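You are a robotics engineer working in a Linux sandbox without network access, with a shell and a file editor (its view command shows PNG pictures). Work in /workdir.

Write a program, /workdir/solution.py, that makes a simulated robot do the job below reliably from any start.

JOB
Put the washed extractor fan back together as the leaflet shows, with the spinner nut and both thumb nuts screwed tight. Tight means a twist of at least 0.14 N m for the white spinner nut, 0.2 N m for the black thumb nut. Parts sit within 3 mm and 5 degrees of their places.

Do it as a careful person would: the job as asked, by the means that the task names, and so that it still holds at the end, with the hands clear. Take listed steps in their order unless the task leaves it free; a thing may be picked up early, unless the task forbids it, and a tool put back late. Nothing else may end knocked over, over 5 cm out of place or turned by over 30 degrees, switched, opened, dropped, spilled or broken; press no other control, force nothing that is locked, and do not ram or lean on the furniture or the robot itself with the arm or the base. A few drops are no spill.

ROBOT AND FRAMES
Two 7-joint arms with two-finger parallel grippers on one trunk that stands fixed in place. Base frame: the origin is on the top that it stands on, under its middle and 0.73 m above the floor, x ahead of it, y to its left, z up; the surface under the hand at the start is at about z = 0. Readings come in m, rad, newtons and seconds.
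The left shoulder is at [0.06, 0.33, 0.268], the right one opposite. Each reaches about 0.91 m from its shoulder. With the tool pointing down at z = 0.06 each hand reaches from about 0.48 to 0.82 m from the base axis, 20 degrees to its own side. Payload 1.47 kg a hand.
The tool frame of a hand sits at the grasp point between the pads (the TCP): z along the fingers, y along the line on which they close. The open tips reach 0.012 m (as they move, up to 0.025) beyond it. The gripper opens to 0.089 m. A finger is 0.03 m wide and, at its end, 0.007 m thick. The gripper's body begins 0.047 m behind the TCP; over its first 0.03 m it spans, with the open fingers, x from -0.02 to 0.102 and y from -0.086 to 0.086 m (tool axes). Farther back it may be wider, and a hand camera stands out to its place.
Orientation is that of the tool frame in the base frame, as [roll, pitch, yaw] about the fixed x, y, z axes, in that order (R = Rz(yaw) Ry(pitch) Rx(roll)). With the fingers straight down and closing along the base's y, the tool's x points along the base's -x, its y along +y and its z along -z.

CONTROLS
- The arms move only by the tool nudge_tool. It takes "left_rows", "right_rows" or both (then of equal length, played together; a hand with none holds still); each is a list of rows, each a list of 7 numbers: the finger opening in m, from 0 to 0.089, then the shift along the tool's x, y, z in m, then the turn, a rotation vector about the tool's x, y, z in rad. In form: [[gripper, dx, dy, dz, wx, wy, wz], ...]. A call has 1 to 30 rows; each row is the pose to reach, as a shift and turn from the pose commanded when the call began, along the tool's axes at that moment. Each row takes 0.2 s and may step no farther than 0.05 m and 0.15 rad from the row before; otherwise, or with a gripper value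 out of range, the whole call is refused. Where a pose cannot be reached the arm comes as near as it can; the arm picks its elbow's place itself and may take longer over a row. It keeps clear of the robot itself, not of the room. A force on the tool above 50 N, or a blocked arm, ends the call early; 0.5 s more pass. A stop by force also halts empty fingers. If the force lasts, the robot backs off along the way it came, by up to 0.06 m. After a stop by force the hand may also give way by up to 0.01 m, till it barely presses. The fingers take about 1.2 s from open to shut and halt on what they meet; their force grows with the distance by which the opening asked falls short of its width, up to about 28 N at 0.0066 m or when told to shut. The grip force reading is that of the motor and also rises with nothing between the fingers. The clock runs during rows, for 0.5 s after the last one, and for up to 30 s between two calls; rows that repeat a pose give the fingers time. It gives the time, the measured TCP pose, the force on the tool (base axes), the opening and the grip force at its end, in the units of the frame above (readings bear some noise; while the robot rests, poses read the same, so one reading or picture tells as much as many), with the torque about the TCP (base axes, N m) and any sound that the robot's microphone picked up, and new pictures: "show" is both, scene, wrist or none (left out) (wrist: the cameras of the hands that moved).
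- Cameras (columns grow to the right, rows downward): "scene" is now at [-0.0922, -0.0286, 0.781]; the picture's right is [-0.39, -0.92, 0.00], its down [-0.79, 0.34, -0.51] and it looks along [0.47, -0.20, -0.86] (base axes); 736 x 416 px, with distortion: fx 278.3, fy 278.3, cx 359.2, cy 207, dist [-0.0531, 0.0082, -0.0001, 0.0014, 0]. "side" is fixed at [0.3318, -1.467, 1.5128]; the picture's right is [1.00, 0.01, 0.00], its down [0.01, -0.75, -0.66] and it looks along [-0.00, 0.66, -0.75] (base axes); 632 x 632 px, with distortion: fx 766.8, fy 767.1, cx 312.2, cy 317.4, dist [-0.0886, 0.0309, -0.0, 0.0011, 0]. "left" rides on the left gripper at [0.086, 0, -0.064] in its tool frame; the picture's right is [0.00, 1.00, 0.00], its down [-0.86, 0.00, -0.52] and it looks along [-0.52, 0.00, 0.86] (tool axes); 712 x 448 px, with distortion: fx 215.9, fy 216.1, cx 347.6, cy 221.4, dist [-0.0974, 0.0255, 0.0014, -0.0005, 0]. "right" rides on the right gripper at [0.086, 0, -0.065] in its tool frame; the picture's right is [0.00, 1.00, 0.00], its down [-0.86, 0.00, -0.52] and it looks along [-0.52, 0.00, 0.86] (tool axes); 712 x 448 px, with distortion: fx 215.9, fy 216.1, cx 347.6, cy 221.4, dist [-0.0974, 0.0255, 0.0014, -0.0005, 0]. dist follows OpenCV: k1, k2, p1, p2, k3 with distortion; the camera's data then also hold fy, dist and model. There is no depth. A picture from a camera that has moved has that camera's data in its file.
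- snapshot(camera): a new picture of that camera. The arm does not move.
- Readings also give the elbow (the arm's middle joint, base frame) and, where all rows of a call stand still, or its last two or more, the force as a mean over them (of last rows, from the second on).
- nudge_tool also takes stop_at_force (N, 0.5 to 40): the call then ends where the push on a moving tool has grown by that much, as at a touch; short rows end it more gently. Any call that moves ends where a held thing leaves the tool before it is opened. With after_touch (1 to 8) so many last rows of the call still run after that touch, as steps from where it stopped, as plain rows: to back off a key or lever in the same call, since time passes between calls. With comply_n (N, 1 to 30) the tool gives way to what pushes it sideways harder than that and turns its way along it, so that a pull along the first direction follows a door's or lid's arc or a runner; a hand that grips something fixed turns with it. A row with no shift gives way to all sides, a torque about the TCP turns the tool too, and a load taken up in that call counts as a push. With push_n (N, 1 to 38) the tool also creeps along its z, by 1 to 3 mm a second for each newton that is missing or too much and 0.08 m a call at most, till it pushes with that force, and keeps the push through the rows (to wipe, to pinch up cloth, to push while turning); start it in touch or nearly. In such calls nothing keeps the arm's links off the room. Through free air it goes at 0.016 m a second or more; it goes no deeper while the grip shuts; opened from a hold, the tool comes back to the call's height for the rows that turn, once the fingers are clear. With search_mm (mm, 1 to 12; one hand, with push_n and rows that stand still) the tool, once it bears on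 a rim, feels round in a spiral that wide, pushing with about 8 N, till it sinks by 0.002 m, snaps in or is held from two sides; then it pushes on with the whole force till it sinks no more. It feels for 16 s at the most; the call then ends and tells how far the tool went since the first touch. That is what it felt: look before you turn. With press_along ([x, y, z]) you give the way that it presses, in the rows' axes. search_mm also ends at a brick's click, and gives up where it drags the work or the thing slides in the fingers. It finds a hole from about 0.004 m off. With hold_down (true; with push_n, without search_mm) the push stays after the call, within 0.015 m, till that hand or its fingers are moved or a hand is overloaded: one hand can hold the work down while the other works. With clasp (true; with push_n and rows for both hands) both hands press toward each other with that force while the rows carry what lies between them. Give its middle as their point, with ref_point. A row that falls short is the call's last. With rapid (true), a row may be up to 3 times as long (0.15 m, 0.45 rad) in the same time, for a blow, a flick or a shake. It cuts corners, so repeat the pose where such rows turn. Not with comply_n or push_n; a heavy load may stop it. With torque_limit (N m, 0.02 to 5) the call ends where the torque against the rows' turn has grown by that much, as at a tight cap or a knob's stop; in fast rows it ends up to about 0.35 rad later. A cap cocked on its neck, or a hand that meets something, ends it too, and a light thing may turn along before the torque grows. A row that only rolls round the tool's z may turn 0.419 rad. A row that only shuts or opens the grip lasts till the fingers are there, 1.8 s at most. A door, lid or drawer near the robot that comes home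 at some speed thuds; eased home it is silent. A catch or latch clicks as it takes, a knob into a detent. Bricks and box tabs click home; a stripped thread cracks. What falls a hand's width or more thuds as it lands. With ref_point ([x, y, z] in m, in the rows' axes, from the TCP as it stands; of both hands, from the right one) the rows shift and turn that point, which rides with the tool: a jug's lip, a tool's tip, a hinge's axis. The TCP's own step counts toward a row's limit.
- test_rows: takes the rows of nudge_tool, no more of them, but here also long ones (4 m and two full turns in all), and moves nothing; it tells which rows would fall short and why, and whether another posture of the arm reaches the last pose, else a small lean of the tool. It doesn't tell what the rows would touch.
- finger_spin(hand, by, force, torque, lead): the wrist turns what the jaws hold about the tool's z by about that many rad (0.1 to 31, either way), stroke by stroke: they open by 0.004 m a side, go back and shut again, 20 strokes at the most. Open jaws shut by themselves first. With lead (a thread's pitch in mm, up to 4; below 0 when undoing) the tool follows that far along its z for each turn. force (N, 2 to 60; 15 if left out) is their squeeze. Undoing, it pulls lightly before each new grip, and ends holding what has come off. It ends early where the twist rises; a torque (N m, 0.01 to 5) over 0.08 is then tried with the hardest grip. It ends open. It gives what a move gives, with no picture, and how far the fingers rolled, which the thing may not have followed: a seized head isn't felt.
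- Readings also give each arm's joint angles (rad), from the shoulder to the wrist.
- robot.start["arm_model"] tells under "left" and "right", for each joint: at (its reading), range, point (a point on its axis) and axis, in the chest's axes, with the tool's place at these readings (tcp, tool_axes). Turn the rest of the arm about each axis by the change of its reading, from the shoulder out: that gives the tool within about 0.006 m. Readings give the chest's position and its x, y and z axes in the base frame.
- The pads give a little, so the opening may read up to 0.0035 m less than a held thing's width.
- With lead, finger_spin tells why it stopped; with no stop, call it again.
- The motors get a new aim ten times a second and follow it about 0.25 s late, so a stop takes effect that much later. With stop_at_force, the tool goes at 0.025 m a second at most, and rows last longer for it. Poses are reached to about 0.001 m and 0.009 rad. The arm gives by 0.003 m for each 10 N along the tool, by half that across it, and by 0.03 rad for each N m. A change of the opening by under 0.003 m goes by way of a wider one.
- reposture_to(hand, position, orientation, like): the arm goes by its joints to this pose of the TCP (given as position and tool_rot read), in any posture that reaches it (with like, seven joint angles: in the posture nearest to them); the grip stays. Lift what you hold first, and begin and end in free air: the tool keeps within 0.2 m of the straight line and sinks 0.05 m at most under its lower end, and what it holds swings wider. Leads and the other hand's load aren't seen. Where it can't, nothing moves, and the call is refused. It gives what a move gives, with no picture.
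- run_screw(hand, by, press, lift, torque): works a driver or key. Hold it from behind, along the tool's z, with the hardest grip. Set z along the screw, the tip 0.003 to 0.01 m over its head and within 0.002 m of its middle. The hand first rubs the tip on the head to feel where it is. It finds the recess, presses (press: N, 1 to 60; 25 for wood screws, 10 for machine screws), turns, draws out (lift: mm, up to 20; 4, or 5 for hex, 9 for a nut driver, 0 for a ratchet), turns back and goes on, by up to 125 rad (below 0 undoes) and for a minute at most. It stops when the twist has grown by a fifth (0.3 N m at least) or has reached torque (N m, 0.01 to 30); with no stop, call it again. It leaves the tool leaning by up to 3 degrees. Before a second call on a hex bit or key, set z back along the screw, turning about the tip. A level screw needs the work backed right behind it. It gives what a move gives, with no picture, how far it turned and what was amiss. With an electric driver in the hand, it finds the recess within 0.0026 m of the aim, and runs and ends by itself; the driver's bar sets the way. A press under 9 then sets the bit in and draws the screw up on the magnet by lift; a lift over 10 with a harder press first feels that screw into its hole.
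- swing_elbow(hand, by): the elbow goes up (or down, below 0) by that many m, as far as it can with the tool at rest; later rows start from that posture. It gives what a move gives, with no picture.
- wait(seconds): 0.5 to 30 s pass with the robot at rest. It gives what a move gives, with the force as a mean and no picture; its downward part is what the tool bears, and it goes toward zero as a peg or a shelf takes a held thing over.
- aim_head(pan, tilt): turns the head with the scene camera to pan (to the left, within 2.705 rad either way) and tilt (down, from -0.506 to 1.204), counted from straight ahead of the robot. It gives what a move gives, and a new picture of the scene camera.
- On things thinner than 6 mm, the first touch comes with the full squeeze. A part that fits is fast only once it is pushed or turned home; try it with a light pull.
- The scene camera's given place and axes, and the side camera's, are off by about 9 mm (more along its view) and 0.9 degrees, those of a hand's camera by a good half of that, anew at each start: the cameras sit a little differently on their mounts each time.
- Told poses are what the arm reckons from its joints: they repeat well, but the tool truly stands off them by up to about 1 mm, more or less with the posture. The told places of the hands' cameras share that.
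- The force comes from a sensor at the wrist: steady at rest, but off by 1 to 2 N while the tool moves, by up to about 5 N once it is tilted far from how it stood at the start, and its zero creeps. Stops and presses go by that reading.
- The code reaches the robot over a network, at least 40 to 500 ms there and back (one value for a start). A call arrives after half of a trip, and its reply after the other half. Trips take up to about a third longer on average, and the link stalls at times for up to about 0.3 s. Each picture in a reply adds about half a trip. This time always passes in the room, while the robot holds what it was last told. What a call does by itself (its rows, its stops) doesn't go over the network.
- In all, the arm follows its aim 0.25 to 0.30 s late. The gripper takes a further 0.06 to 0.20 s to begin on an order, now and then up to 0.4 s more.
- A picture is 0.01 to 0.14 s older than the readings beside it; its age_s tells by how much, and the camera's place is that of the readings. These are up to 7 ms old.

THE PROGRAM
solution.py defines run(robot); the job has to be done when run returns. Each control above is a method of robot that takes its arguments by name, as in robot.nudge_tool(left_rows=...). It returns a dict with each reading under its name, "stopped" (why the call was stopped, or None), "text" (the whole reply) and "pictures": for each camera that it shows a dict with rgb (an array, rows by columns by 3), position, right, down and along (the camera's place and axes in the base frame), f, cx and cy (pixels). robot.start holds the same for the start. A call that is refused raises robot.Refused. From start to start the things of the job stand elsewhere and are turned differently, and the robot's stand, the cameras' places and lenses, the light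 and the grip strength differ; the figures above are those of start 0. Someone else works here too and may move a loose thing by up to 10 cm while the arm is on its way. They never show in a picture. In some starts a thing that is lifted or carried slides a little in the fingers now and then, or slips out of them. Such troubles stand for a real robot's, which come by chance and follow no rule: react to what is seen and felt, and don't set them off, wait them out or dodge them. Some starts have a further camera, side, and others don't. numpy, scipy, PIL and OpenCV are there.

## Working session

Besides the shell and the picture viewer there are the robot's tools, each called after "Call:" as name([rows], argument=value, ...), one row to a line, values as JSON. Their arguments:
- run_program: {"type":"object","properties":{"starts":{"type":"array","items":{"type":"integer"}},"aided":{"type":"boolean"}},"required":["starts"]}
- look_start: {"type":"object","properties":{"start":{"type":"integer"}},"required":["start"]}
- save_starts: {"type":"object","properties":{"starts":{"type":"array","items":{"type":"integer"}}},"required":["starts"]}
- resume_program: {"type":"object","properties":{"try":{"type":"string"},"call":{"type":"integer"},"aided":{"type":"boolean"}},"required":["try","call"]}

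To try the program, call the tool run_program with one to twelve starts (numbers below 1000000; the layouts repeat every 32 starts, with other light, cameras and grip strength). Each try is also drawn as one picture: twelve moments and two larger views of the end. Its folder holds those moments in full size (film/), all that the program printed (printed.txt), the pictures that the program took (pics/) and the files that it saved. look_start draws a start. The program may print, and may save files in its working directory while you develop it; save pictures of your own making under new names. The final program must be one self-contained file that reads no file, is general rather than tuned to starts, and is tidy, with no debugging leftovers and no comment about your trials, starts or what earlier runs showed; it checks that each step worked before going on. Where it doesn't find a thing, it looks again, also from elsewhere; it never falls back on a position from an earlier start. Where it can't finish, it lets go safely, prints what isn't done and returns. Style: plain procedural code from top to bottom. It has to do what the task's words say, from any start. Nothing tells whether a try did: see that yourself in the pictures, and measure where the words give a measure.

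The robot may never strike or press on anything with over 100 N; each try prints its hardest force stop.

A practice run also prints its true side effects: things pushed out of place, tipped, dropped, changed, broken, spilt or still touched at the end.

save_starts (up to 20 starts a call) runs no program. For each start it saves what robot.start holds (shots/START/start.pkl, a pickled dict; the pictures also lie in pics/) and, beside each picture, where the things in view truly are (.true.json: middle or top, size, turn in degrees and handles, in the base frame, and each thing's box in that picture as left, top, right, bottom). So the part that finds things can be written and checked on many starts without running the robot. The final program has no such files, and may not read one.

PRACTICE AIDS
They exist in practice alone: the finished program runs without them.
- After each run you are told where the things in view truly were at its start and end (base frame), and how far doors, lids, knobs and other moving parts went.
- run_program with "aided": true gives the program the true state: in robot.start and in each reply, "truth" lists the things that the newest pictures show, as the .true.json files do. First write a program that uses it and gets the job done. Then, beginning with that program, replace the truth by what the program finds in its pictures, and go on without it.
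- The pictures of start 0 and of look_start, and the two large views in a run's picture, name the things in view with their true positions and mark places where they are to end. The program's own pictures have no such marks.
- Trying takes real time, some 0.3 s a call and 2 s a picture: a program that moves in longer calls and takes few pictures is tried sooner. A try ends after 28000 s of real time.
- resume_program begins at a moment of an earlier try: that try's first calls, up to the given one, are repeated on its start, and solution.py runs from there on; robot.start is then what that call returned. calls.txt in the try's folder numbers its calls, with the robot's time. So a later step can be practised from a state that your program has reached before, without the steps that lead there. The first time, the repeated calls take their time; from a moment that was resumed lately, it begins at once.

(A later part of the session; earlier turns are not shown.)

Call:
run_program(starts=[1003,1007,1008,1014,1016,1020,1004,1011,1012,993,1001,1022])

```text
start 1003: the program ran to its end; ended at 1368 s after 685 calls; force stops 0; side effects: none; picture: runs/041_start1003/film.png
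truly, at the start (base frame, m): extractor fan frame middle [0.307, -0.2, 0.057], turned -90.0 degrees; black shaft collar middle [0.473, -0.677, 0.006], turned -81.0 degrees; blue propeller middle [0.266, -0.415, 0.017], turned -90.0 degrees; orange oil trap middle [0.132, -0.598, 0.015], turned 67.0 degrees; white front panel middle [0.308, 0.054, 0.015], turned -90.0 degrees; cream louvre slat middle [0.202, -0.59, 0.014], turned -90.0 degrees; cream louvre slat middle [0.224, -0.59, 0.014], turned -90.0 degrees; cream louvre slat middle [0.246, -0.59, 0.014], turned -90.0 degrees; cream louvre slat middle [0.268, -0.59, 0.014], turned -90.0 degrees; cream louvre slat middle [0.29, -0.59, 0.014], turned -90.0 degrees; cream louvre slat middle [0.312, -0.59, 0.014], turned -90.0 degrees; cream louvre slat middle [0.334, -0.59, 0.014], turned -90.0 degrees; silver clamp bar middle [0.308, 0.259, 0.02], turned -90.0 degrees; silver clamp bar middle [0.308, 0.203, 0.02], turned -90.0 degrees; white spinner nut middle [0.138, -0.501, 0.01], turned 18.0 degrees; black thumb nut middle [0.511, -0.592, 0.008], turned -86.0 degrees
truly, at the end (base frame, m): extractor fan frame middle [0.307, -0.199, 0.057], turned -90.0 degrees; black shaft collar middle [0.329, -0.199, 0.034], turned -68.0 degrees; blue propeller middle [0.329, -0.197, 0.053], turned 0.0 degrees; orange oil trap middle [0.196, -0.199, 0.059], turned -90.0 degrees; white front panel middle [0.329, -0.199, 0.095], turned -90.0 degrees; cream louvre slat middle [0.329, -0.199, 0.099], turned -90.0 degrees; cream louvre slat middle [0.351, -0.198, 0.099], turned -90.0 degrees; cream louvre slat middle [0.285, -0.198, 0.099], turned -90.0 degrees; cream louvre slat middle [0.307, -0.199, 0.099], turned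 -90.0 degrees; cream louvre slat middle [0.373, -0.199, 0.099], turned -90.0 degrees; cream louvre slat middle [0.395, -0.199, 0.099], turned -90.0 degrees; cream louvre slat middle [0.263, -0.198, 0.099], turned -90.0 degrees; silver clamp bar middle [0.328, -0.297, 0.105], turned -90.0 degrees; silver clamp bar middle [0.329, -0.1, 0.105], turned -90.0 degrees; white spinner nut middle [0.328, -0.199, 0.077], turned 44.0 degrees; black thumb nut middle [0.328, -0.297, 0.11], turned 41.0 degrees
the slat does not go into its place; trying again
The fan is put together and its three nuts are tight.

start 1007: the program ran to its end; ended at 1397 s after 701 calls; force stops 0; side effects: none; picture: runs/041_start1007/film.png
truly, at the start (base frame, m): extractor fan frame middle [0.307, -0.2, 0.057], turned -90.0 degrees; black shaft collar middle [0.375, -0.558, 0.01], turned 109.0 degrees; blue propeller middle [0.266, -0.415, 0.017], turned -90.0 degrees; orange oil trap middle [0.525, -0.624, 0.015], turned 105.0 degrees; white front panel middle [0.308, 0.054, 0.015], turned -90.0 degrees; cream louvre slat middle [0.202, -0.59, 0.014], turned -90.0 degrees; cream louvre slat middle [0.224, -0.59, 0.014], turned -90.0 degrees; cream louvre slat middle [0.246, -0.59, 0.014], turned -90.0 degrees; cream louvre slat middle [0.268, -0.59, 0.014], turned -90.0 degrees; cream louvre slat middle [0.29, -0.59, 0.014], turned -90.0 degrees; cream louvre slat middle [0.312, -0.59, 0.014], turned -90.0 degrees; cream louvre slat middle [0.334, -0.59, 0.014], turned -90.0 degrees; silver clamp bar middle [0.308, 0.259, 0.02], turned -90.0 degrees; silver clamp bar middle [0.308, 0.203, 0.02], turned -90.0 degrees; white spinner nut middle [0.403, -0.425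, 0.014], turned -90.0 degrees; black thumb nut middle [0.133, -0.633, 0.008], turned -86.0 degrees
truly, at the end (base frame, m): extractor fan frame middle [0.308, -0.2, 0.057], turned -90.0 degrees; blue propeller middle [0.332, -0.199, 0.053], turned -75.0 degrees; orange oil trap middle [0.196, -0.2, 0.059], turned -90.0 degrees; white front panel middle [0.33, -0.2, 0.095], turned -90.0 degrees; cream louvre slat middle [0.352, -0.2, 0.099], turned -90.0 degrees; cream louvre slat middle [0.396, -0.199, 0.099], turned -90.0 degrees; cream louvre slat middle [0.374, -0.199, 0.099], turned -90.0 degrees; cream louvre slat middle [0.33, -0.2, 0.099], turned -90.0 degrees; cream louvre slat middle [0.307, -0.199, 0.099], turned -90.0 degrees; cream louvre slat middle [0.286, -0.199, 0.099], turned -90.0 degrees; cream louvre slat middle [0.264, -0.199, 0.099], turned -90.0 degrees; silver clamp bar middle [0.329, -0.103, 0.105], turned -90.0 degrees; silver clamp bar middle [0.329, -0.298, 0.105], turned -90.0 degrees; white spinner nut middle [0.329, -0.2, 0.077], turned 48.0 degrees; black thumb nut middle [0.33, -0.102, 0.11], turned 115.0 degrees; black thumb nut middle [0.329, -0.298, 0.11], turned 90.0 degrees
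the slat does not go into its place; trying again
the slat does not go into its place; trying again
the slat does not go into its place; trying again
the slat does not go into its place; trying again
The fan is put together and its three nuts are tight.

start 1008: the program ran to its end; ended at 1360 s after 699 calls; force stops 0; side effects: none; picture: runs/041_start1008/film.png
truly, at the start (base frame, m): extractor fan frame middle [0.357, -0.2, 0.057], turned -90.0 degrees; black shaft collar middle [0.557, -0.496, 0.006], turned 168.0 degrees; blue propeller middle [0.315, -0.416, 0.017], turned -90.0 degrees; orange oil trap middle [0.465, -0.636, 0.019], turned -67.0 degrees; white front panel middle [0.358, 0.054, 0.015], turned -90.0 degrees; cream louvre slat middle [0.252, -0.591, 0.014], turned -90.0 degrees; cream louvre slat middle [0.274, -0.591, 0.014], turned -90.0 degrees; cream louvre slat middle [0.296, -0.591, 0.014], turned -90.0 degrees; cream louvre slat middle [0.318, -0.591, 0.014], turned -90.0 degrees; cream louvre slat middle [0.34, -0.591, 0.014], turned -90.0 degrees; cream louvre slat middle [0.362, -0.591, 0.014], turned -90.0 degrees; cream louvre slat middle [0.384, -0.591, 0.014], turned -90.0 degrees; silver clamp bar middle [0.358, 0.259, 0.02], turned -90.0 degrees; silver clamp bar middle [0.358, 0.203, 0.02], turned -90.0 degrees; white spinner nut middle [0.431, -0.36, 0.014], turned 7.0 degrees; black thumb nut middle [0.55, -0.585, 0.008], turned 161.0 degrees
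truly, at the end (base frame, m): extractor fan frame middle [0.357, -0.201, 0.057], turned -90.0 degrees; black shaft collar middle [0.378, -0.2, 0.034], turned -105.0 degrees; blue propeller middle [0.377, -0.199, 0.053], turned 67.0 degrees; orange oil trap middle [0.245, -0.2, 0.059], turned 90.0 degrees; white front panel middle [0.38, -0.2, 0.095], turned -90.0 degrees; cream louvre slat middle [0.402, -0.2, 0.099], turned -90.0 degrees; cream louvre slat middle [0.38, -0.2, 0.099], turned -90.0 degrees; cream louvre slat middle [0.314, -0.199, 0.099], turned -90.0 degrees; cream louvre slat middle [0.446, -0.199, 0.099], turned -90.0 degrees; cream louvre slat middle [0.424, -0.2, 0.099], turned -90.0 degrees; cream louvre slat middle [0.336, -0.199, 0.099], turned -90.0 degrees; cream louvre slat middle [0.357, -0.2, 0.099], turned -90.0 degrees; silver clamp bar middle [0.38, -0.103, 0.105], turned -90.0 degrees; silver clamp bar middle [0.378, -0.298, 0.105], turned -90.0 degrees; white spinner nut middle [0.379, -0.201, 0.077], turned -155.0 degrees; black thumb nut middle [0.379, -0.299, 0.11], turned -67.0 degrees
the slat does not go into its place; trying again
The fan is put together and its three nuts are tight.

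start 1014: the program ran to its end; ended at 1109 s after 651 calls; force stops 0; side effects: none; picture: runs/041_start1014/film.png
truly, at the start (base frame, m): extractor fan frame middle [0.357, 0.05, 0.057], turned -90.0 degrees; black shaft collar middle [0.453, -0.12, 0.01], turned -90.0 degrees; blue propeller middle [0.316, -0.165, 0.017], turned -90.0 degrees; orange oil trap middle [0.555, -0.351, 0.015], turned 19.0 degrees; white front panel middle [0.356, 0.305, 0.015], turned -90.0 degrees; cream louvre slat middle [0.252, -0.34, 0.014], turned -90.0 degrees; cream louvre slat middle [0.274, -0.34, 0.014], turned -90.0 degrees; cream louvre slat middle [0.296, -0.34, 0.014], turned -90.0 degrees; cream louvre slat middle [0.318, -0.34, 0.014], turned -90.0 degrees; cream louvre slat middle [0.34, -0.34, 0.014], turned -90.0 degrees; cream louvre slat middle [0.362, -0.34, 0.014], turned -90.0 degrees; cream louvre slat middle [0.384, -0.34, 0.014], turned -90.0 degrees; silver clamp bar middle [0.358, 0.51, 0.02], turned -90.0 degrees; silver clamp bar middle [0.357, 0.454, 0.02], turned -90.0 degrees; white spinner nut middle [0.433, -0.18, 0.014], turned -149.0 degrees; black thumb nut middle [0.474, -0.352, 0.012], turned 122.0 degrees
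truly, at the end (base frame, m): extractor fan frame middle [0.358, 0.05, 0.057], turned -90.0 degrees; blue propeller middle [0.381, 0.05, 0.053], turned -79.0 degrees; orange oil trap middle [0.246, 0.051, 0.059], turned 90.0 degrees; white front panel middle [0.379, 0.051, 0.095], turned -90.0 degrees; cream louvre slat middle [0.423, 0.05, 0.099], turned -90.0 degrees; cream louvre slat middle [0.445, 0.05, 0.099], turned -90.0 degrees; cream louvre slat middle [0.335, 0.051, 0.099], turned -90.0 degrees; cream louvre slat middle [0.401, 0.051, 0.099], turned -90.0 degrees; cream louvre slat middle [0.357, 0.052, 0.099], turned -90.0 degrees; cream louvre slat middle [0.313, 0.052, 0.099], turned -90.0 degrees; cream louvre slat middle [0.379, 0.051, 0.099], turned -90.0 degrees; silver clamp bar middle [0.379, -0.047, 0.105], turned -90.0 degrees; silver clamp bar middle [0.38, 0.148, 0.105], turned -90.0 degrees; white spinner nut middle [0.379, 0.05, 0.077], turned -29.0 degrees; black thumb nut middle [0.379, 0.148, 0.11], turned 138.0 degrees; black thumb nut middle [0.379, -0.048, 0.11], turned 39.0 degrees
the slat does not go into its place; trying again
The fan is put together and its three nuts are tight.

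start 1016: the program ran to its end; ended at 1470 s after 766 calls; force stops 0; side effects: none; picture: runs/041_start1016/film.png
truly, at the start (base frame, m): extractor fan frame middle [0.307, -0.2, 0.057], turned -90.0 degrees; black shaft collar middle [0.375, -0.358, 0.01], turned 144.0 degrees; blue propeller middle [0.266, -0.415, 0.017], turned -90.0 degrees; orange oil trap middle [0.404, -0.606, 0.019], turned 81.0 degrees; white front panel middle [0.308, 0.054, 0.015], turned -90.0 degrees; cream louvre slat middle [0.202, -0.59, 0.014], turned -90.0 degrees; cream louvre slat middle [0.224, -0.59, 0.014], turned -90.0 degrees; cream louvre slat middle [0.246, -0.59, 0.014], turned -90.0 degrees; cream louvre slat middle [0.268, -0.59, 0.014], turned -90.0 degrees; cream louvre slat middle [0.29, -0.59, 0.014], turned -90.0 degrees; cream louvre slat middle [0.312, -0.59, 0.014], turned -90.0 degrees; cream louvre slat middle [0.334, -0.59, 0.014], turned -90.0 degrees; silver clamp bar middle [0.308, 0.259, 0.02], turned -90.0 degrees; silver clamp bar middle [0.308, 0.203, 0.02], turned -90.0 degrees; white spinner nut middle [0.403, -0.425, 0.014], turned -90.0 degrees; black thumb nut middle [0.51, -0.499, 0.008], turned 153.0 degrees
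truly, at the end (base frame, m): extractor fan frame middle [0.306, -0.2, 0.057], turned -89.0 degrees; black shaft collar middle [0.327, -0.2, 0.034], turned -101.0 degrees; blue propeller middle [0.328, -0.198, 0.053], turned -12.0 degrees; orange oil trap middle [0.196, -0.203, 0.059], turned -89.0 degrees; white front panel middle [0.328, -0.201, 0.095], turned -89.0 degrees; cream louvre slat middle [0.393, -0.198, 0.099], turned -89.0 degrees; cream louvre slat middle [0.328, -0.2, 0.099], turned -89.0 degrees; cream louvre slat middle [0.262, -0.201, 0.099], turned -89.0 degrees; cream louvre slat middle [0.35, -0.199, 0.099], turned -89.0 degrees; cream louvre slat middle [0.284, -0.201, 0.099], turned -89.0 degrees; cream louvre slat middle [0.372, -0.199, 0.099], turned -89.0 degrees; cream louvre slat middle [0.306, -0.201, 0.099], turned -89.0 degrees; silver clamp bar middle [0.33, -0.299, 0.105], turned -89.0 degrees; silver clamp bar middle [0.325, -0.103, 0.105], turned -90.0 degrees; white spinner nut middle [0.328, -0.2, 0.077], turned -41.0 degrees; black thumb nut middle [0.329, -0.298, 0.11], turned -55.0 degrees
the slat does not go into its place; trying again
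the clamp bar slipped out of the fingers; trying again
the thumb nut has not caught its thread; trying again
the thumb nut has not caught its thread; trying again
the thumb nut has not caught its thread; trying again
the thumb nut has not caught its thread; trying again
The fan is put together and its three nuts are tight.

start 1020: the program ran to its end; ended at 1712 s after 932 calls; force stops 0; side effects: none; picture: runs/041_start1020/film.png
truly, at the start (base frame, m): extractor fan frame middle [0.357, -0.2, 0.057], turned -90.0 degrees; black shaft collar middle [0.415, -0.641, 0.01], turned -35.0 degrees; blue propeller middle [0.316, -0.415, 0.017], turned -90.0 degrees; orange oil trap middle [0.462, -0.554, 0.019], turned -76.0 degrees; white front panel middle [0.358, 0.054, 0.015], turned -90.0 degrees; cream louvre slat middle [0.252, -0.59, 0.014], turned -90.0 degrees; cream louvre slat middle [0.274, -0.59, 0.014], turned -90.0 degrees; cream louvre slat middle [0.296, -0.59, 0.014], turned -90.0 degrees; cream louvre slat middle [0.318, -0.59, 0.014], turned -90.0 degrees; cream louvre slat middle [0.34, -0.59, 0.014], turned -90.0 degrees; cream louvre slat middle [0.362, -0.59, 0.014], turned -90.0 degrees; cream louvre slat middle [0.384, -0.59, 0.014], turned -90.0 degrees; silver clamp bar middle [0.358, 0.259, 0.02], turned -90.0 degrees; silver clamp bar middle [0.358, 0.203, 0.02], turned -90.0 degrees; white spinner nut middle [0.453, -0.425, 0.014], turned -90.0 degrees; black thumb nut middle [0.567, -0.565, 0.008], turned -24.0 degrees
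truly, at the end (base frame, m): extractor fan frame middle [0.358, -0.2, 0.057], turned -90.0 degrees; black shaft collar middle [0.38, -0.2, 0.034], turned 114.0 degrees; blue propeller middle [0.377, -0.199, 0.053], turned 68.0 degrees; orange oil trap middle [0.247, -0.199, 0.059], turned 90.0 degrees; white front panel middle [0.379, -0.2, 0.095], turned -90.0 degrees; cream louvre slat middle [0.379, -0.199, 0.099], turned -90.0 degrees; cream louvre slat middle [0.335, -0.201, 0.099], turned 90.0 degrees; cream louvre slat middle [0.313, -0.2, 0.099], turned 90.0 degrees; cream louvre slat middle [0.445, -0.199, 0.099], turned -90.0 degrees; cream louvre slat middle [0.401, -0.2, 0.099], turned -90.0 degrees; cream louvre slat middle [0.422, -0.2, 0.099], turned -90.0 degrees; cream louvre slat middle [0.357, -0.2, 0.099], turned -90.0 degrees; silver clamp bar middle [0.378, -0.103, 0.105], turned -90.0 degrees; silver clamp bar middle [0.378, -0.299, 0.105], turned -90.0 degrees; white spinner nut middle [0.379, -0.2, 0.077], turned -41.0 degrees; black thumb nut middle [0.379, -0.298, 0.11], turned 93.0 degrees
the slat slipped out of the fingers; trying again
the slat slipped out of the fingers; trying again
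the fingers did not get down beside the slat; trying again
the fingers did not get down beside the slat; trying again
the fingers did not close on the slat; trying again
the fingers did not close on the slat; trying again
the fingers did not get down beside the slat; trying again
the fingers did not close on the slat; trying again
the slat is no longer where it was; trying again
the fingers did not close on the slat; trying again
The fan is put together and its three nuts are tight.

start 1004: the program ran to its end; ended at 1145 s after 679 calls; force stops 0; side effects: none; picture: runs/041_start1004/film.png
truly, at the start (base frame, m): extractor fan frame middle [0.307, -0.2, 0.057], turned -90.0 degrees; black shaft collar middle [0.114, -0.248, 0.006], turned -130.0 degrees; blue propeller middle [0.266, -0.415, 0.017], turned -90.0 degrees; orange oil trap middle [0.065, -0.527, 0.015], turned 75.0 degrees; white front panel middle [0.308, 0.054, 0.015], turned -90.0 degrees; cream louvre slat middle [0.202, -0.59, 0.014], turned -90.0 degrees; cream louvre slat middle [0.224, -0.59, 0.014], turned -90.0 degrees; cream louvre slat middle [0.246, -0.59, 0.014], turned -90.0 degrees; cream louvre slat middle [0.268, -0.59, 0.014], turned -90.0 degrees; cream louvre slat middle [0.29, -0.59, 0.014], turned -90.0 degrees; cream louvre slat middle [0.312, -0.59, 0.014], turned -90.0 degrees; cream louvre slat middle [0.334, -0.59, 0.014], turned -90.0 degrees; silver clamp bar middle [0.308, 0.259, 0.02], turned -90.0 degrees; silver clamp bar middle [0.308, 0.203, 0.02], turned -90.0 degrees; white spinner nut middle [0.407, -0.614, 0.014], turned -59.0 degrees; black thumb nut middle [0.367, -0.492, 0.012], turned 16.0 degrees
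truly, at the end (base frame, m): extractor fan frame middle [0.308, -0.199, 0.057], turned -90.0 degrees; black shaft collar middle [0.33, -0.199, 0.034], turned -156.0 degrees; blue propeller middle [0.327, -0.199, 0.053], turned 76.0 degrees; orange oil trap middle [0.197, -0.199, 0.059], turned -90.0 degrees; white front panel middle [0.329, -0.199, 0.095], turned -90.0 degrees; cream louvre slat middle [0.395, -0.199, 0.099], turned -90.0 degrees; cream louvre slat middle [0.285, -0.199, 0.099], turned -89.0 degrees; cream louvre slat middle [0.307, -0.198, 0.099], turned -90.0 degrees; cream louvre slat middle [0.351, -0.199, 0.099], turned -90.0 degrees; cream louvre slat middle [0.373, -0.198, 0.099], turned -90.0 degrees; cream louvre slat middle [0.329, -0.198, 0.099], turned -90.0 degrees; cream louvre slat middle [0.263, -0.199, 0.099], turned -89.0 degrees; silver clamp bar middle [0.328, -0.101, 0.105], turned -90.0 degrees; silver clamp bar middle [0.33, -0.297, 0.105], turned -90.0 degrees; white spinner nut middle [0.329, -0.199, 0.077], turned 175.0 degrees; black thumb nut middle [0.329, -0.101, 0.11], turned 173.0 degrees
the thumb nut is no longer where it was; trying again
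The fan is put together and its three nuts are tight.

start 1011: the program ran to its end; ended at 1500 s after 735 calls; force stops 0; side effects: none; picture: runs/041_start1011/film.png
truly, at the start (base frame, m): extractor fan frame middle [0.307, 0.1, 0.057], turned -90.0 degrees; black shaft collar middle [0.398, -0.049, 0.01], turned 53.0 degrees; blue propeller middle [0.266, -0.115, 0.017], turned -90.0 degrees; orange oil trap middle [0.391, -0.284, 0.019], turned 131.0 degrees; white front panel middle [0.308, 0.354, 0.015], turned -90.0 degrees; cream louvre slat middle [0.202, -0.29, 0.014], turned -90.0 degrees; cream louvre slat middle [0.224, -0.29, 0.014], turned -90.0 degrees; cream louvre slat middle [0.246, -0.29, 0.014], turned -90.0 degrees; cream louvre slat middle [0.268, -0.29, 0.014], turned -90.0 degrees; cream louvre slat middle [0.29, -0.29, 0.014], turned -90.0 degrees; cream louvre slat middle [0.312, -0.29, 0.014], turned -90.0 degrees; cream louvre slat middle [0.334, -0.29, 0.014], turned -90.0 degrees; silver clamp bar middle [0.308, 0.559, 0.02], turned -90.0 degrees; silver clamp bar middle [0.308, 0.503, 0.02], turned -90.0 degrees; white spinner nut middle [0.52, -0.334, 0.01], turned -63.0 degrees; black thumb nut middle [0.084, -0.222, 0.008], turned -121.0 degrees
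truly, at the end (base frame, m): extractor fan frame middle [0.306, 0.1, 0.057], turned -90.0 degrees; black shaft collar middle [0.328, 0.1, 0.034], turned 144.0 degrees; blue propeller middle [0.331, 0.1, 0.053], turned -76.0 degrees; orange oil trap middle [0.195, 0.1, 0.059], turned -90.0 degrees; white front panel middle [0.329, 0.1, 0.095], turned -90.0 degrees; cream louvre slat middle [0.373, 0.1, 0.099], turned -90.0 degrees; cream louvre slat middle [0.263, 0.101, 0.099], turned -90.0 degrees; cream louvre slat middle [0.394, 0.101, 0.099], turned -90.0 degrees; cream louvre slat middle [0.328, 0.1, 0.099], turned -90.0 degrees; cream louvre slat middle [0.35, 0.1, 0.099], turned -90.0 degrees; cream louvre slat middle [0.306, 0.1, 0.099], turned -90.0 degrees; cream louvre slat middle [0.285, 0.101, 0.099], turned -90.0 degrees; silver clamp bar middle [0.329, 0.197, 0.105], turned 90.0 degrees; silver clamp bar middle [0.329, 0.001, 0.105], turned 90.0 degrees; white spinner nut middle [0.328, 0.1, 0.077], turned 46.0 degrees; black thumb nut middle [0.328, 0.002, 0.11], turned 173.0 degrees
the panel slipped out of the fingers; trying again
the slat slipped out of the fingers; trying again
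The fan is put together and its three nuts are tight.

start 1012: the program ran to its end; ended at 1357 s after 768 calls; force stops 0; side effects: none; picture: runs/041_start1012/film.png
truly, at the start (base frame, m): extractor fan frame middle [0.307, 0.0, 0.057], turned -90.0 degrees; black shaft collar middle [0.488, -0.416, 0.006], turned -123.0 degrees; blue propeller middle [0.281, -0.206, 0.017], turned 0.0 degrees; orange oil trap middle [0.405, -0.425, 0.019], turned -90.0 degrees; white front panel middle [0.307, 0.255, 0.015], turned -90.0 degrees; cream louvre slat middle [0.202, -0.39, 0.014], turned -90.0 degrees; cream louvre slat middle [0.224, -0.39, 0.014], turned -90.0 degrees; cream louvre slat middle [0.246, -0.39, 0.014], turned -90.0 degrees; cream louvre slat middle [0.268, -0.39, 0.014], turned -90.0 degrees; cream louvre slat middle [0.29, -0.39, 0.014], turned -90.0 degrees; cream louvre slat middle [0.312, -0.39, 0.014], turned -90.0 degrees; cream louvre slat middle [0.334, -0.39, 0.014], turned -90.0 degrees; silver clamp bar middle [0.308, 0.46, 0.02], turned -90.0 degrees; silver clamp bar middle [0.308, 0.404, 0.02], turned -90.0 degrees; white spinner nut middle [0.145, -0.147, 0.01], turned 97.0 degrees; black thumb nut middle [0.503, -0.355, 0.008], turned 84.0 degrees
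truly, at the end (base frame, m): extractor fan frame middle [0.307, 0.0, 0.057], turned -90.0 degrees; black shaft collar middle [0.329, 0.0, 0.034], turned -121.0 degrees; blue propeller middle [0.328, 0.002, 0.053], turned 43.0 degrees; orange oil trap middle [0.196, 0.001, 0.059], turned 90.0 degrees; white front panel middle [0.329, -0.001, 0.095], turned -90.0 degrees; cream louvre slat middle [0.395, -0.002, 0.099], turned -90.0 degrees; cream louvre slat middle [0.329, 0.0, 0.099], turned -90.0 degrees; cream louvre slat middle [0.285, -0.001, 0.099], turned -90.0 degrees; cream louvre slat middle [0.373, 0.0, 0.099], turned -90.0 degrees; cream louvre slat middle [0.263, 0.0, 0.099], turned -90.0 degrees; cream louvre slat middle [0.306, -0.001, 0.099], turned -90.0 degrees; cream louvre slat middle [0.351, 0.0, 0.099], turned -90.0 degrees; silver clamp bar middle [0.328, 0.097, 0.105], turned -90.0 degrees; silver clamp bar middle [0.329, -0.099, 0.105], turned -90.0 degrees; white spinner nut middle [0.329, 0.0, 0.077], turned -143.0 degrees; black thumb nut middle [0.329, -0.098, 0.11], turned 166.0 degrees
the spinner nut is no longer where it was; trying again
the slat does not go into its place; trying again
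the slat does not go into its place; trying again
the slat does not go into its place; trying again
the slat does not go into its place; trying again
the slat does not go into its place; trying again
the slat does not go into its place; trying again
the slat does not go into its place; trying again
the slat does not go into its place; trying again
the slat does not go into its place; trying again
The fan is put together and its three nuts are tight.

start 993: the program ran to its end; ended at 1354 s after 714 calls; force stops 0; side effects: none; picture: runs/041_start993/film.png
truly, at the start (base frame, m): extractor fan frame middle [0.357, 0.05, 0.057], turned -90.0 degrees; black shaft collar middle [0.191, -0.243, 0.006], turned -161.0 degrees; blue propeller middle [0.316, -0.165, 0.017], turned -90.0 degrees; orange oil trap middle [0.44, -0.394, 0.019], turned 16.0 degrees; white front panel middle [0.358, 0.304, 0.015], turned -90.0 degrees; cream louvre slat middle [0.252, -0.34, 0.014], turned -90.0 degrees; cream louvre slat middle [0.274, -0.34, 0.014], turned -90.0 degrees; cream louvre slat middle [0.296, -0.34, 0.014], turned -90.0 degrees; cream louvre slat middle [0.318, -0.34, 0.014], turned -90.0 degrees; cream louvre slat middle [0.34, -0.34, 0.014], turned -90.0 degrees; cream louvre slat middle [0.362, -0.34, 0.014], turned -90.0 degrees; cream louvre slat middle [0.384, -0.34, 0.014], turned -90.0 degrees; silver clamp bar middle [0.358, 0.509, 0.02], turned -90.0 degrees; silver clamp bar middle [0.358, 0.453, 0.02], turned -90.0 degrees; white spinner nut middle [0.182, -0.045, 0.01], turned 73.0 degrees; black thumb nut middle [0.563, -0.32, 0.008], turned -122.0 degrees
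truly, at the end (base frame, m): extractor fan frame middle [0.357, 0.05, 0.057], turned -90.0 degrees; black shaft collar middle [0.379, 0.05, 0.034], turned -156.0 degrees; blue propeller middle [0.382, 0.051, 0.053], turned -67.0 degrees; orange oil trap middle [0.246, 0.049, 0.059], turned 91.0 degrees; white front panel middle [0.38, 0.051, 0.095], turned -90.0 degrees; cream louvre slat middle [0.358, 0.052, 0.099], turned -90.0 degrees; cream louvre slat middle [0.424, 0.052, 0.099], turned -90.0 degrees; cream louvre slat middle [0.38, 0.052, 0.099], turned -90.0 degrees; cream louvre slat middle [0.314, 0.053, 0.099], turned -90.0 degrees; cream louvre slat middle [0.446, 0.052, 0.099], turned -90.0 degrees; cream louvre slat middle [0.402, 0.053, 0.099], turned -90.0 degrees; cream louvre slat middle [0.336, 0.053, 0.099], turned -90.0 degrees; silver clamp bar middle [0.38, -0.047, 0.105], turned -90.0 degrees; silver clamp bar middle [0.38, 0.149, 0.105], turned -90.0 degrees; white spinner nut middle [0.379, 0.05, 0.077], turned -166.0 degrees; black thumb nut middle [0.379, 0.148, 0.11], turned -54.0 degrees
the slat does not go into its place; trying again
the slat does not go into its place; trying again
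the slat does not go into its place; trying again
The fan is put together and its three nuts are tight.

start 1001: the program ran to its end; ended at 1104 s after 633 calls; force stops 0; side effects: none; picture: runs/041_start1001/film.png
truly, at the start (base frame, m): extractor fan frame middle [0.307, -0.2, 0.057], turned -90.0 degrees; black shaft collar middle [0.376, -0.365, 0.01], turned 26.0 degrees; blue propeller middle [0.266, -0.415, 0.017], turned -90.0 degrees; orange oil trap middle [0.384, -0.622, 0.019], turned -94.0 degrees; white front panel middle [0.308, 0.054, 0.015], turned -90.0 degrees; cream louvre slat middle [0.202, -0.59, 0.014], turned -90.0 degrees; cream louvre slat middle [0.224, -0.59, 0.014], turned -90.0 degrees; cream louvre slat middle [0.246, -0.59, 0.014], turned -90.0 degrees; cream louvre slat middle [0.268, -0.59, 0.014], turned -90.0 degrees; cream louvre slat middle [0.29, -0.59, 0.014], turned -90.0 degrees; cream louvre slat middle [0.312, -0.59, 0.014], turned -90.0 degrees; cream louvre slat middle [0.334, -0.59, 0.014], turned -90.0 degrees; silver clamp bar middle [0.308, 0.259, 0.02], turned -90.0 degrees; silver clamp bar middle [0.308, 0.203, 0.02], turned -90.0 degrees; white spinner nut middle [0.489, -0.527, 0.01], turned 39.0 degrees; black thumb nut middle [0.513, -0.663, 0.008], turned 37.0 degrees
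truly, at the end (base frame, m): extractor fan frame middle [0.308, -0.2, 0.057], turned -90.0 degrees; black shaft collar middle [0.329, -0.2, 0.034], turned 114.0 degrees; blue propeller middle [0.33, -0.198, 0.053], turned -12.0 degrees; orange oil trap middle [0.197, -0.199, 0.059], turned 90.0 degrees; white front panel middle [0.33, -0.2, 0.095], turned -90.0 degrees; cream louvre slat middle [0.396, -0.2, 0.099], turned -90.0 degrees; cream louvre slat middle [0.308, -0.198, 0.099], turned -90.0 degrees; cream louvre slat middle [0.374, -0.2, 0.099], turned -90.0 degrees; cream louvre slat middle [0.286, -0.198, 0.099], turned -90.0 degrees; cream louvre slat middle [0.352, -0.199, 0.099], turned -90.0 degrees; cream louvre slat middle [0.264, -0.199, 0.099], turned -90.0 degrees; cream louvre slat middle [0.33, -0.199, 0.099], turned -90.0 degrees; silver clamp bar middle [0.331, -0.102, 0.105], turned -90.0 degrees; silver clamp bar middle [0.329, -0.298, 0.105], turned -91.0 degrees; white spinner nut middle [0.329, -0.2, 0.077], turned -125.0 degrees; black thumb nut middle [0.329, -0.102, 0.11], turned 159.0 degrees
The fan is put together and its three nuts are tight.

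start 1022: the program ran to its end; ended at 1298 s after 682 calls; force stops 0; side effects: none; picture: runs/041_start1022/film.png
truly, at the start (base frame, m): extractor fan frame middle [0.307, -0.2, 0.057], turned -90.0 degrees; black shaft collar middle [0.388, -0.559, 0.01], turned 91.0 degrees; blue propeller middle [0.266, -0.415, 0.017], turned -90.0 degrees; orange oil trap middle [0.405, -0.625, 0.019], turned -90.0 degrees; white front panel middle [0.308, 0.054, 0.015], turned -90.0 degrees; cream louvre slat middle [0.202, -0.59, 0.014], turned -90.0 degrees; cream louvre slat middle [0.224, -0.59, 0.014], turned -90.0 degrees; cream louvre slat middle [0.246, -0.59, 0.014], turned -90.0 degrees; cream louvre slat middle [0.268, -0.59, 0.014], turned -90.0 degrees; cream louvre slat middle [0.29, -0.59, 0.014], turned -90.0 degrees; cream louvre slat middle [0.312, -0.59, 0.014], turned -90.0 degrees; cream louvre slat middle [0.334, -0.59, 0.014], turned -90.0 degrees; silver clamp bar middle [0.308, 0.259, 0.02], turned -90.0 degrees; silver clamp bar middle [0.308, 0.203, 0.02], turned -90.0 degrees; white spinner nut middle [0.146, -0.455, 0.01], turned 176.0 degrees; black thumb nut middle [0.526, -0.62, 0.008], turned 10.0 degrees
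truly, at the end (base frame, m): extractor fan frame middle [0.307, -0.2, 0.057], turned -90.0 degrees; black shaft collar middle [0.329, -0.199, 0.034], turned 148.0 degrees; blue propeller middle [0.331, -0.2, 0.053], turned -92.0 degrees; orange oil trap middle [0.196, -0.199, 0.059], turned 90.0 degrees; white front panel middle [0.329, -0.2, 0.095], turned -89.0 degrees; cream louvre slat middle [0.395, -0.199, 0.099], turned -89.0 degrees; cream louvre slat middle [0.372, -0.198, 0.099], turned -89.0 degrees; cream louvre slat middle [0.329, -0.199, 0.099], turned -89.0 degrees; cream louvre slat middle [0.307, -0.199, 0.099], turned -89.0 degrees; cream louvre slat middle [0.351, -0.199, 0.099], turned -89.0 degrees; cream louvre slat middle [0.285, -0.2, 0.099], turned -89.0 degrees; cream louvre slat middle [0.263, -0.2, 0.099], turned -89.0 degrees; silver clamp bar middle [0.328, -0.101, 0.105], turned -89.0 degrees; silver clamp bar middle [0.33, -0.297, 0.105], turned -89.0 degrees; white spinner nut middle [0.329, -0.2, 0.077], turned -166.0 degrees; black thumb nut middle [0.329, -0.298, 0.11], turned 140.0 degrees
the spinner nut is no longer where it was; trying again
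the slat does not go into its place; trying again
The fan is put together and its three nuts are tight.
```

```bash
cd /workdir && cmp solution.py src_041/solution_tidy.py && echo same && wc -l solution.py && ls runs | grep 041 && ls runs/041_start1016 runs/041_start1016/film && cat runs/041_start1016/printed.txt
```

```text
same
1499 solution.py
041_start1001
041_start1003
041_start1004
041_start1007
041_start1008
041_start1011
041_start1012
041_start1014
041_start1016
041_start1020
041_start1022
041_start993
runs/041_start1016:
calls.txt
film
film.png
pics
printed.txt
solution.py

runs/041_start1016/film:
00_0s.png
01_40s.png
02_103s.png
03_151s.png
04_235s.png
05_325s.png
06_525s.png
07_732s.png
08_912s.png
09_1075s.png
10_1321s.png
11_1470s.png
the slat does not go into its place; trying again
the clamp bar slipped out of the fingers; trying again
the thumb nut has not caught its thread; trying again
the thumb nut has not caught its thread; trying again
the thumb nut has not caught its thread; trying again
the thumb nut has not caught its thread; trying again
The fan is put together and its three nuts are tight.
```

View /workdir/runs/041_start1016/film.png

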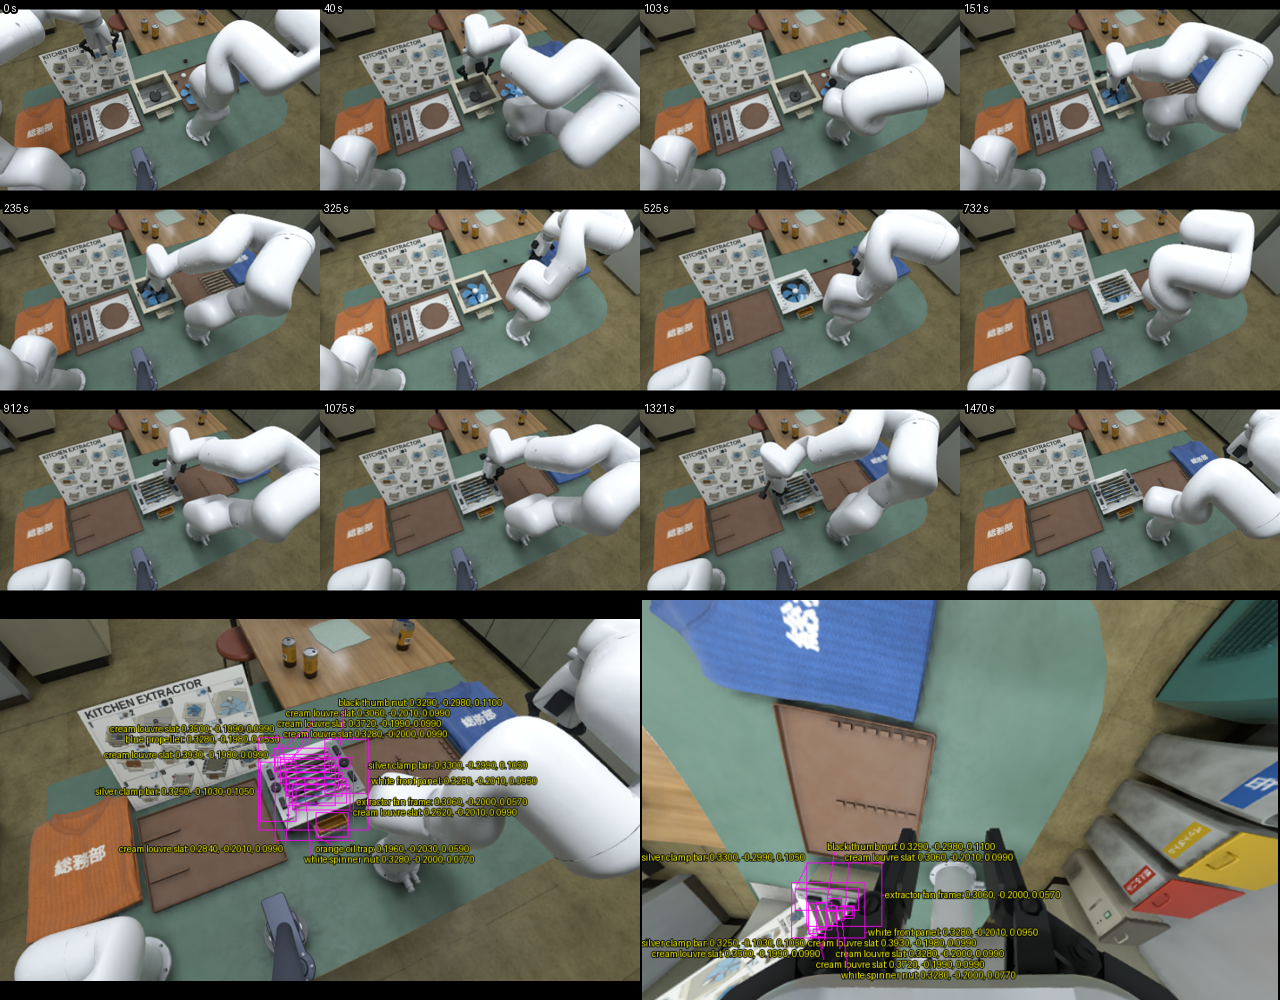

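```bash
cd /workdir && cat src/main_full.py && ls runs/041_start1016/pics | tail -40
```

```text
# ------------------------------------------------------------------- the job

STEPS = (   # the parts in the order of the leaflet, each with its seat in the frame's axes
    [("collar", upright(0, 0, MOTOR_TOP)),
     ("propeller", upright(0, 0, COLLAR_TOP)),
     ("spinner nut", upright(0, 0, HUB_TOP, NUT_HEADING)),
     ("oil trap", upright(POCKET_X, 0, POCKET_FLOOR, np.pi / 2)),
     ("panel", upright(0, 0, RIM_TOP))]
    + [("slat", upright(slot * SLOT_PITCH, 0, RIM_TOP + PLATE_TOP, -np.pi / 2)) for slot in range(3, -4, -1)]
    + [("clamp bar", upright(0, y, RIM_TOP + RAIL_TOP)) for y in (-STUD_Y, STUD_Y)]
    + [("thumb nut", upright(0, y, RIM_TOP + RAIL_TOP + BAR_TOP, NUT_HEADING)) for y in (-STUD_Y, STUD_Y)])


def stand_down(robot, hand):
    """Puts back what a hand still holds and takes the hand out of the way."""
    try:
        if holding(hand):
            set_down(robot, hand)
        park(robot, hand)
    except (Trouble, robot.Refused) as trouble:
        print(f"The {hand} hand is not clear: {trouble}")


RESUME = None   # DEV
UNTIL = 99   # DEV
NOSPIN = False   # DEV
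FORCE = []   # DEV
DEV_SKIP = True   # DEV
CK = [1, 2, 3, 4, 6, 7, 8, 9, 10, 11, 12, 13, 15, 16, 18, 19]   # DEV
def run(robot):
    robot = _Proxy(robot)   # DEV
    LAST.update(robot.start)
    for hand in HANDS:
        ARM[hand].update(aim=tool_of(hand), gap=WIDE_OPEN)
    if RESUME: restore(robot, f'{RESUME[0]}/ck_{RESUME[1]}')   # DEV
    for done, (name, seat) in enumerate(STEPS):
        if RESUME and CK[done] < RESUME[1] or CK[done] > UNTIL: continue   # DEV
        checkpoint(str(CK[done]))   # DEV
        try:
            install(robot, name, seat)
        except (Stuck, robot.Refused) as reason:
            if DEV_SKIP and isinstance(reason, Stuck) and name != "panel" and not held_part(): print("SKIPPED", reason); dbg("SKIPPED", reason); continue   # DEV
            print(f"Stopped: {reason}. Not fitted: {', '.join(name for name, _ in STEPS[done:])}.")
            break
    else:
        print("The fan is put together and its three nuts are tight.")
    checkpoint("20")   # DEV
    for hand in sorted(HANDS, key=holding, reverse=True):
        stand_down(robot, hand)
507_left.json
507_left.png
517_left.json
517_left.png
521_right.json
521_right.png
525_right.json
525_right.png
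533_right.json
533_right.png
631_right.json
631_right.png
634_right.json
634_right.png
638_right.json
638_right.png
652_right.json
652_right.png
656_right.json
656_right.png
664_right.json
664_right.png
670_right.json
670_right.png
685_right.json
685_right.png
689_right.json
689_right.png
697_right.json
697_right.png
703_right.json
703_right.png
718_right.json
718_right.png
722_right.json
722_right.png
730_right.json
730_right.png
825_right.json
825_right.png
```

```bash
cd /workdir && python3 - <<'E'
from PIL import Image, ImageDraw
import glob
for d in sorted(glob.glob('runs/041_start*')):
    f=sorted(glob.glob(d+'/film/11_*.png'))[0]
    im=Image.open(f); print(f, im.size, sorted(glob.glob(d+'/pics/*.png'))[-1])
E
sed -n 1,60p runs/041_start1016/calls.txt | cut -c1-200
```

```text
runs/041_start1001/film/11_1104s.png (640, 400) runs/041_start1001/pics/688_right.png
runs/041_start1003/film/11_1368s.png (640, 400) runs/041_start1003/pics/745_right.png
runs/041_start1004/film/11_1145s.png (640, 400) runs/041_start1004/pics/734_right.png
runs/041_start1007/film/11_1397s.png (640, 400) runs/041_start1007/pics/760_right.png
runs/041_start1008/film/11_1360s.png (640, 400) runs/041_start1008/pics/757_right.png
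runs/041_start1011/film/11_1500s.png (640, 400) runs/041_start1011/pics/794_right.png
runs/041_start1012/film/11_1357s.png (640, 400) runs/041_start1012/pics/827_right.png
runs/041_start1014/film/11_1109s.png (640, 400) runs/041_start1014/pics/705_right.png
runs/041_start1016/film/11_1470s.png (640, 400) runs/041_start1016/pics/825_right.png
runs/041_start1020/film/11_1712s.png (640, 400) runs/041_start1020/pics/997_right.png
runs/041_start1022/film/11_1298s.png (640, 400) runs/041_start1022/pics/740_right.png
runs/041_start993/film/11_1354s.png (640, 400) runs/041_start993/pics/773_right.png
1 3.5 s nudge_tool
2 8.3 s nudge_tool
3 12.0 s nudge_tool
4 16.4 s nudge_tool
5 16.7 s snapshot
6 18.6 s nudge_tool
7 18.8 s snapshot
8 20.7 s nudge_tool
9 20.9 s snapshot
10 22.7 s nudge_tool
11 22.9 s snapshot
12 24.8 s nudge_tool
13 25.1 s snapshot
14 26.9 s nudge_tool
15 27.1 s snapshot
16 29.0 s nudge_tool
17 29.2 s snapshot
18 31.1 s nudge_tool
19 31.2 s snapshot
20 35.3 s nudge_tool
21 35.5 s snapshot
22 38.3 s nudge_tool
23 38.5 s snapshot
24 40.1 s nudge_tool
25 40.3 s snapshot
26 41.8 s nudge_tool
27 42.1 s snapshot
28 45.0 s nudge_tool
29 45.1 s snapshot
30 55.7 s nudge_tool
31 57.4 s nudge_tool
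32 57.6 s snapshot
33 60.4 s nudge_tool
34 62.1 s test_rows
35 64.0 s nudge_tool
36 64.2 s snapshot
37 65.4 s nudge_tool
38 67.6 s nudge_tool
39 69.1 s nudge_tool
40 70.0 s nudge_tool
41 72.4 s nudge_tool
42 76.1 s nudge_tool
43 76.3 s snapshot
44 77.9 s nudge_tool
45 81.4 s nudge_tool
46 82.5 s nudge_tool
47 84.1 s nudge_tool
48 84.3 s snapshot
49 91.7 s nudge_tool
50 91.9 s snapshot
51 93.8 s nudge_tool
52 94.3 s test_rows
53 97.1 s nudge_tool
54 97.3 s snapshot
55 98.6 s nudge_tool
56 100.7 s nudge_tool
57 102.0 s nudge_tool
58 103.0 s nudge_tool
59 105.1 s nudge_tool
60 108.5 s nudge_tool
```

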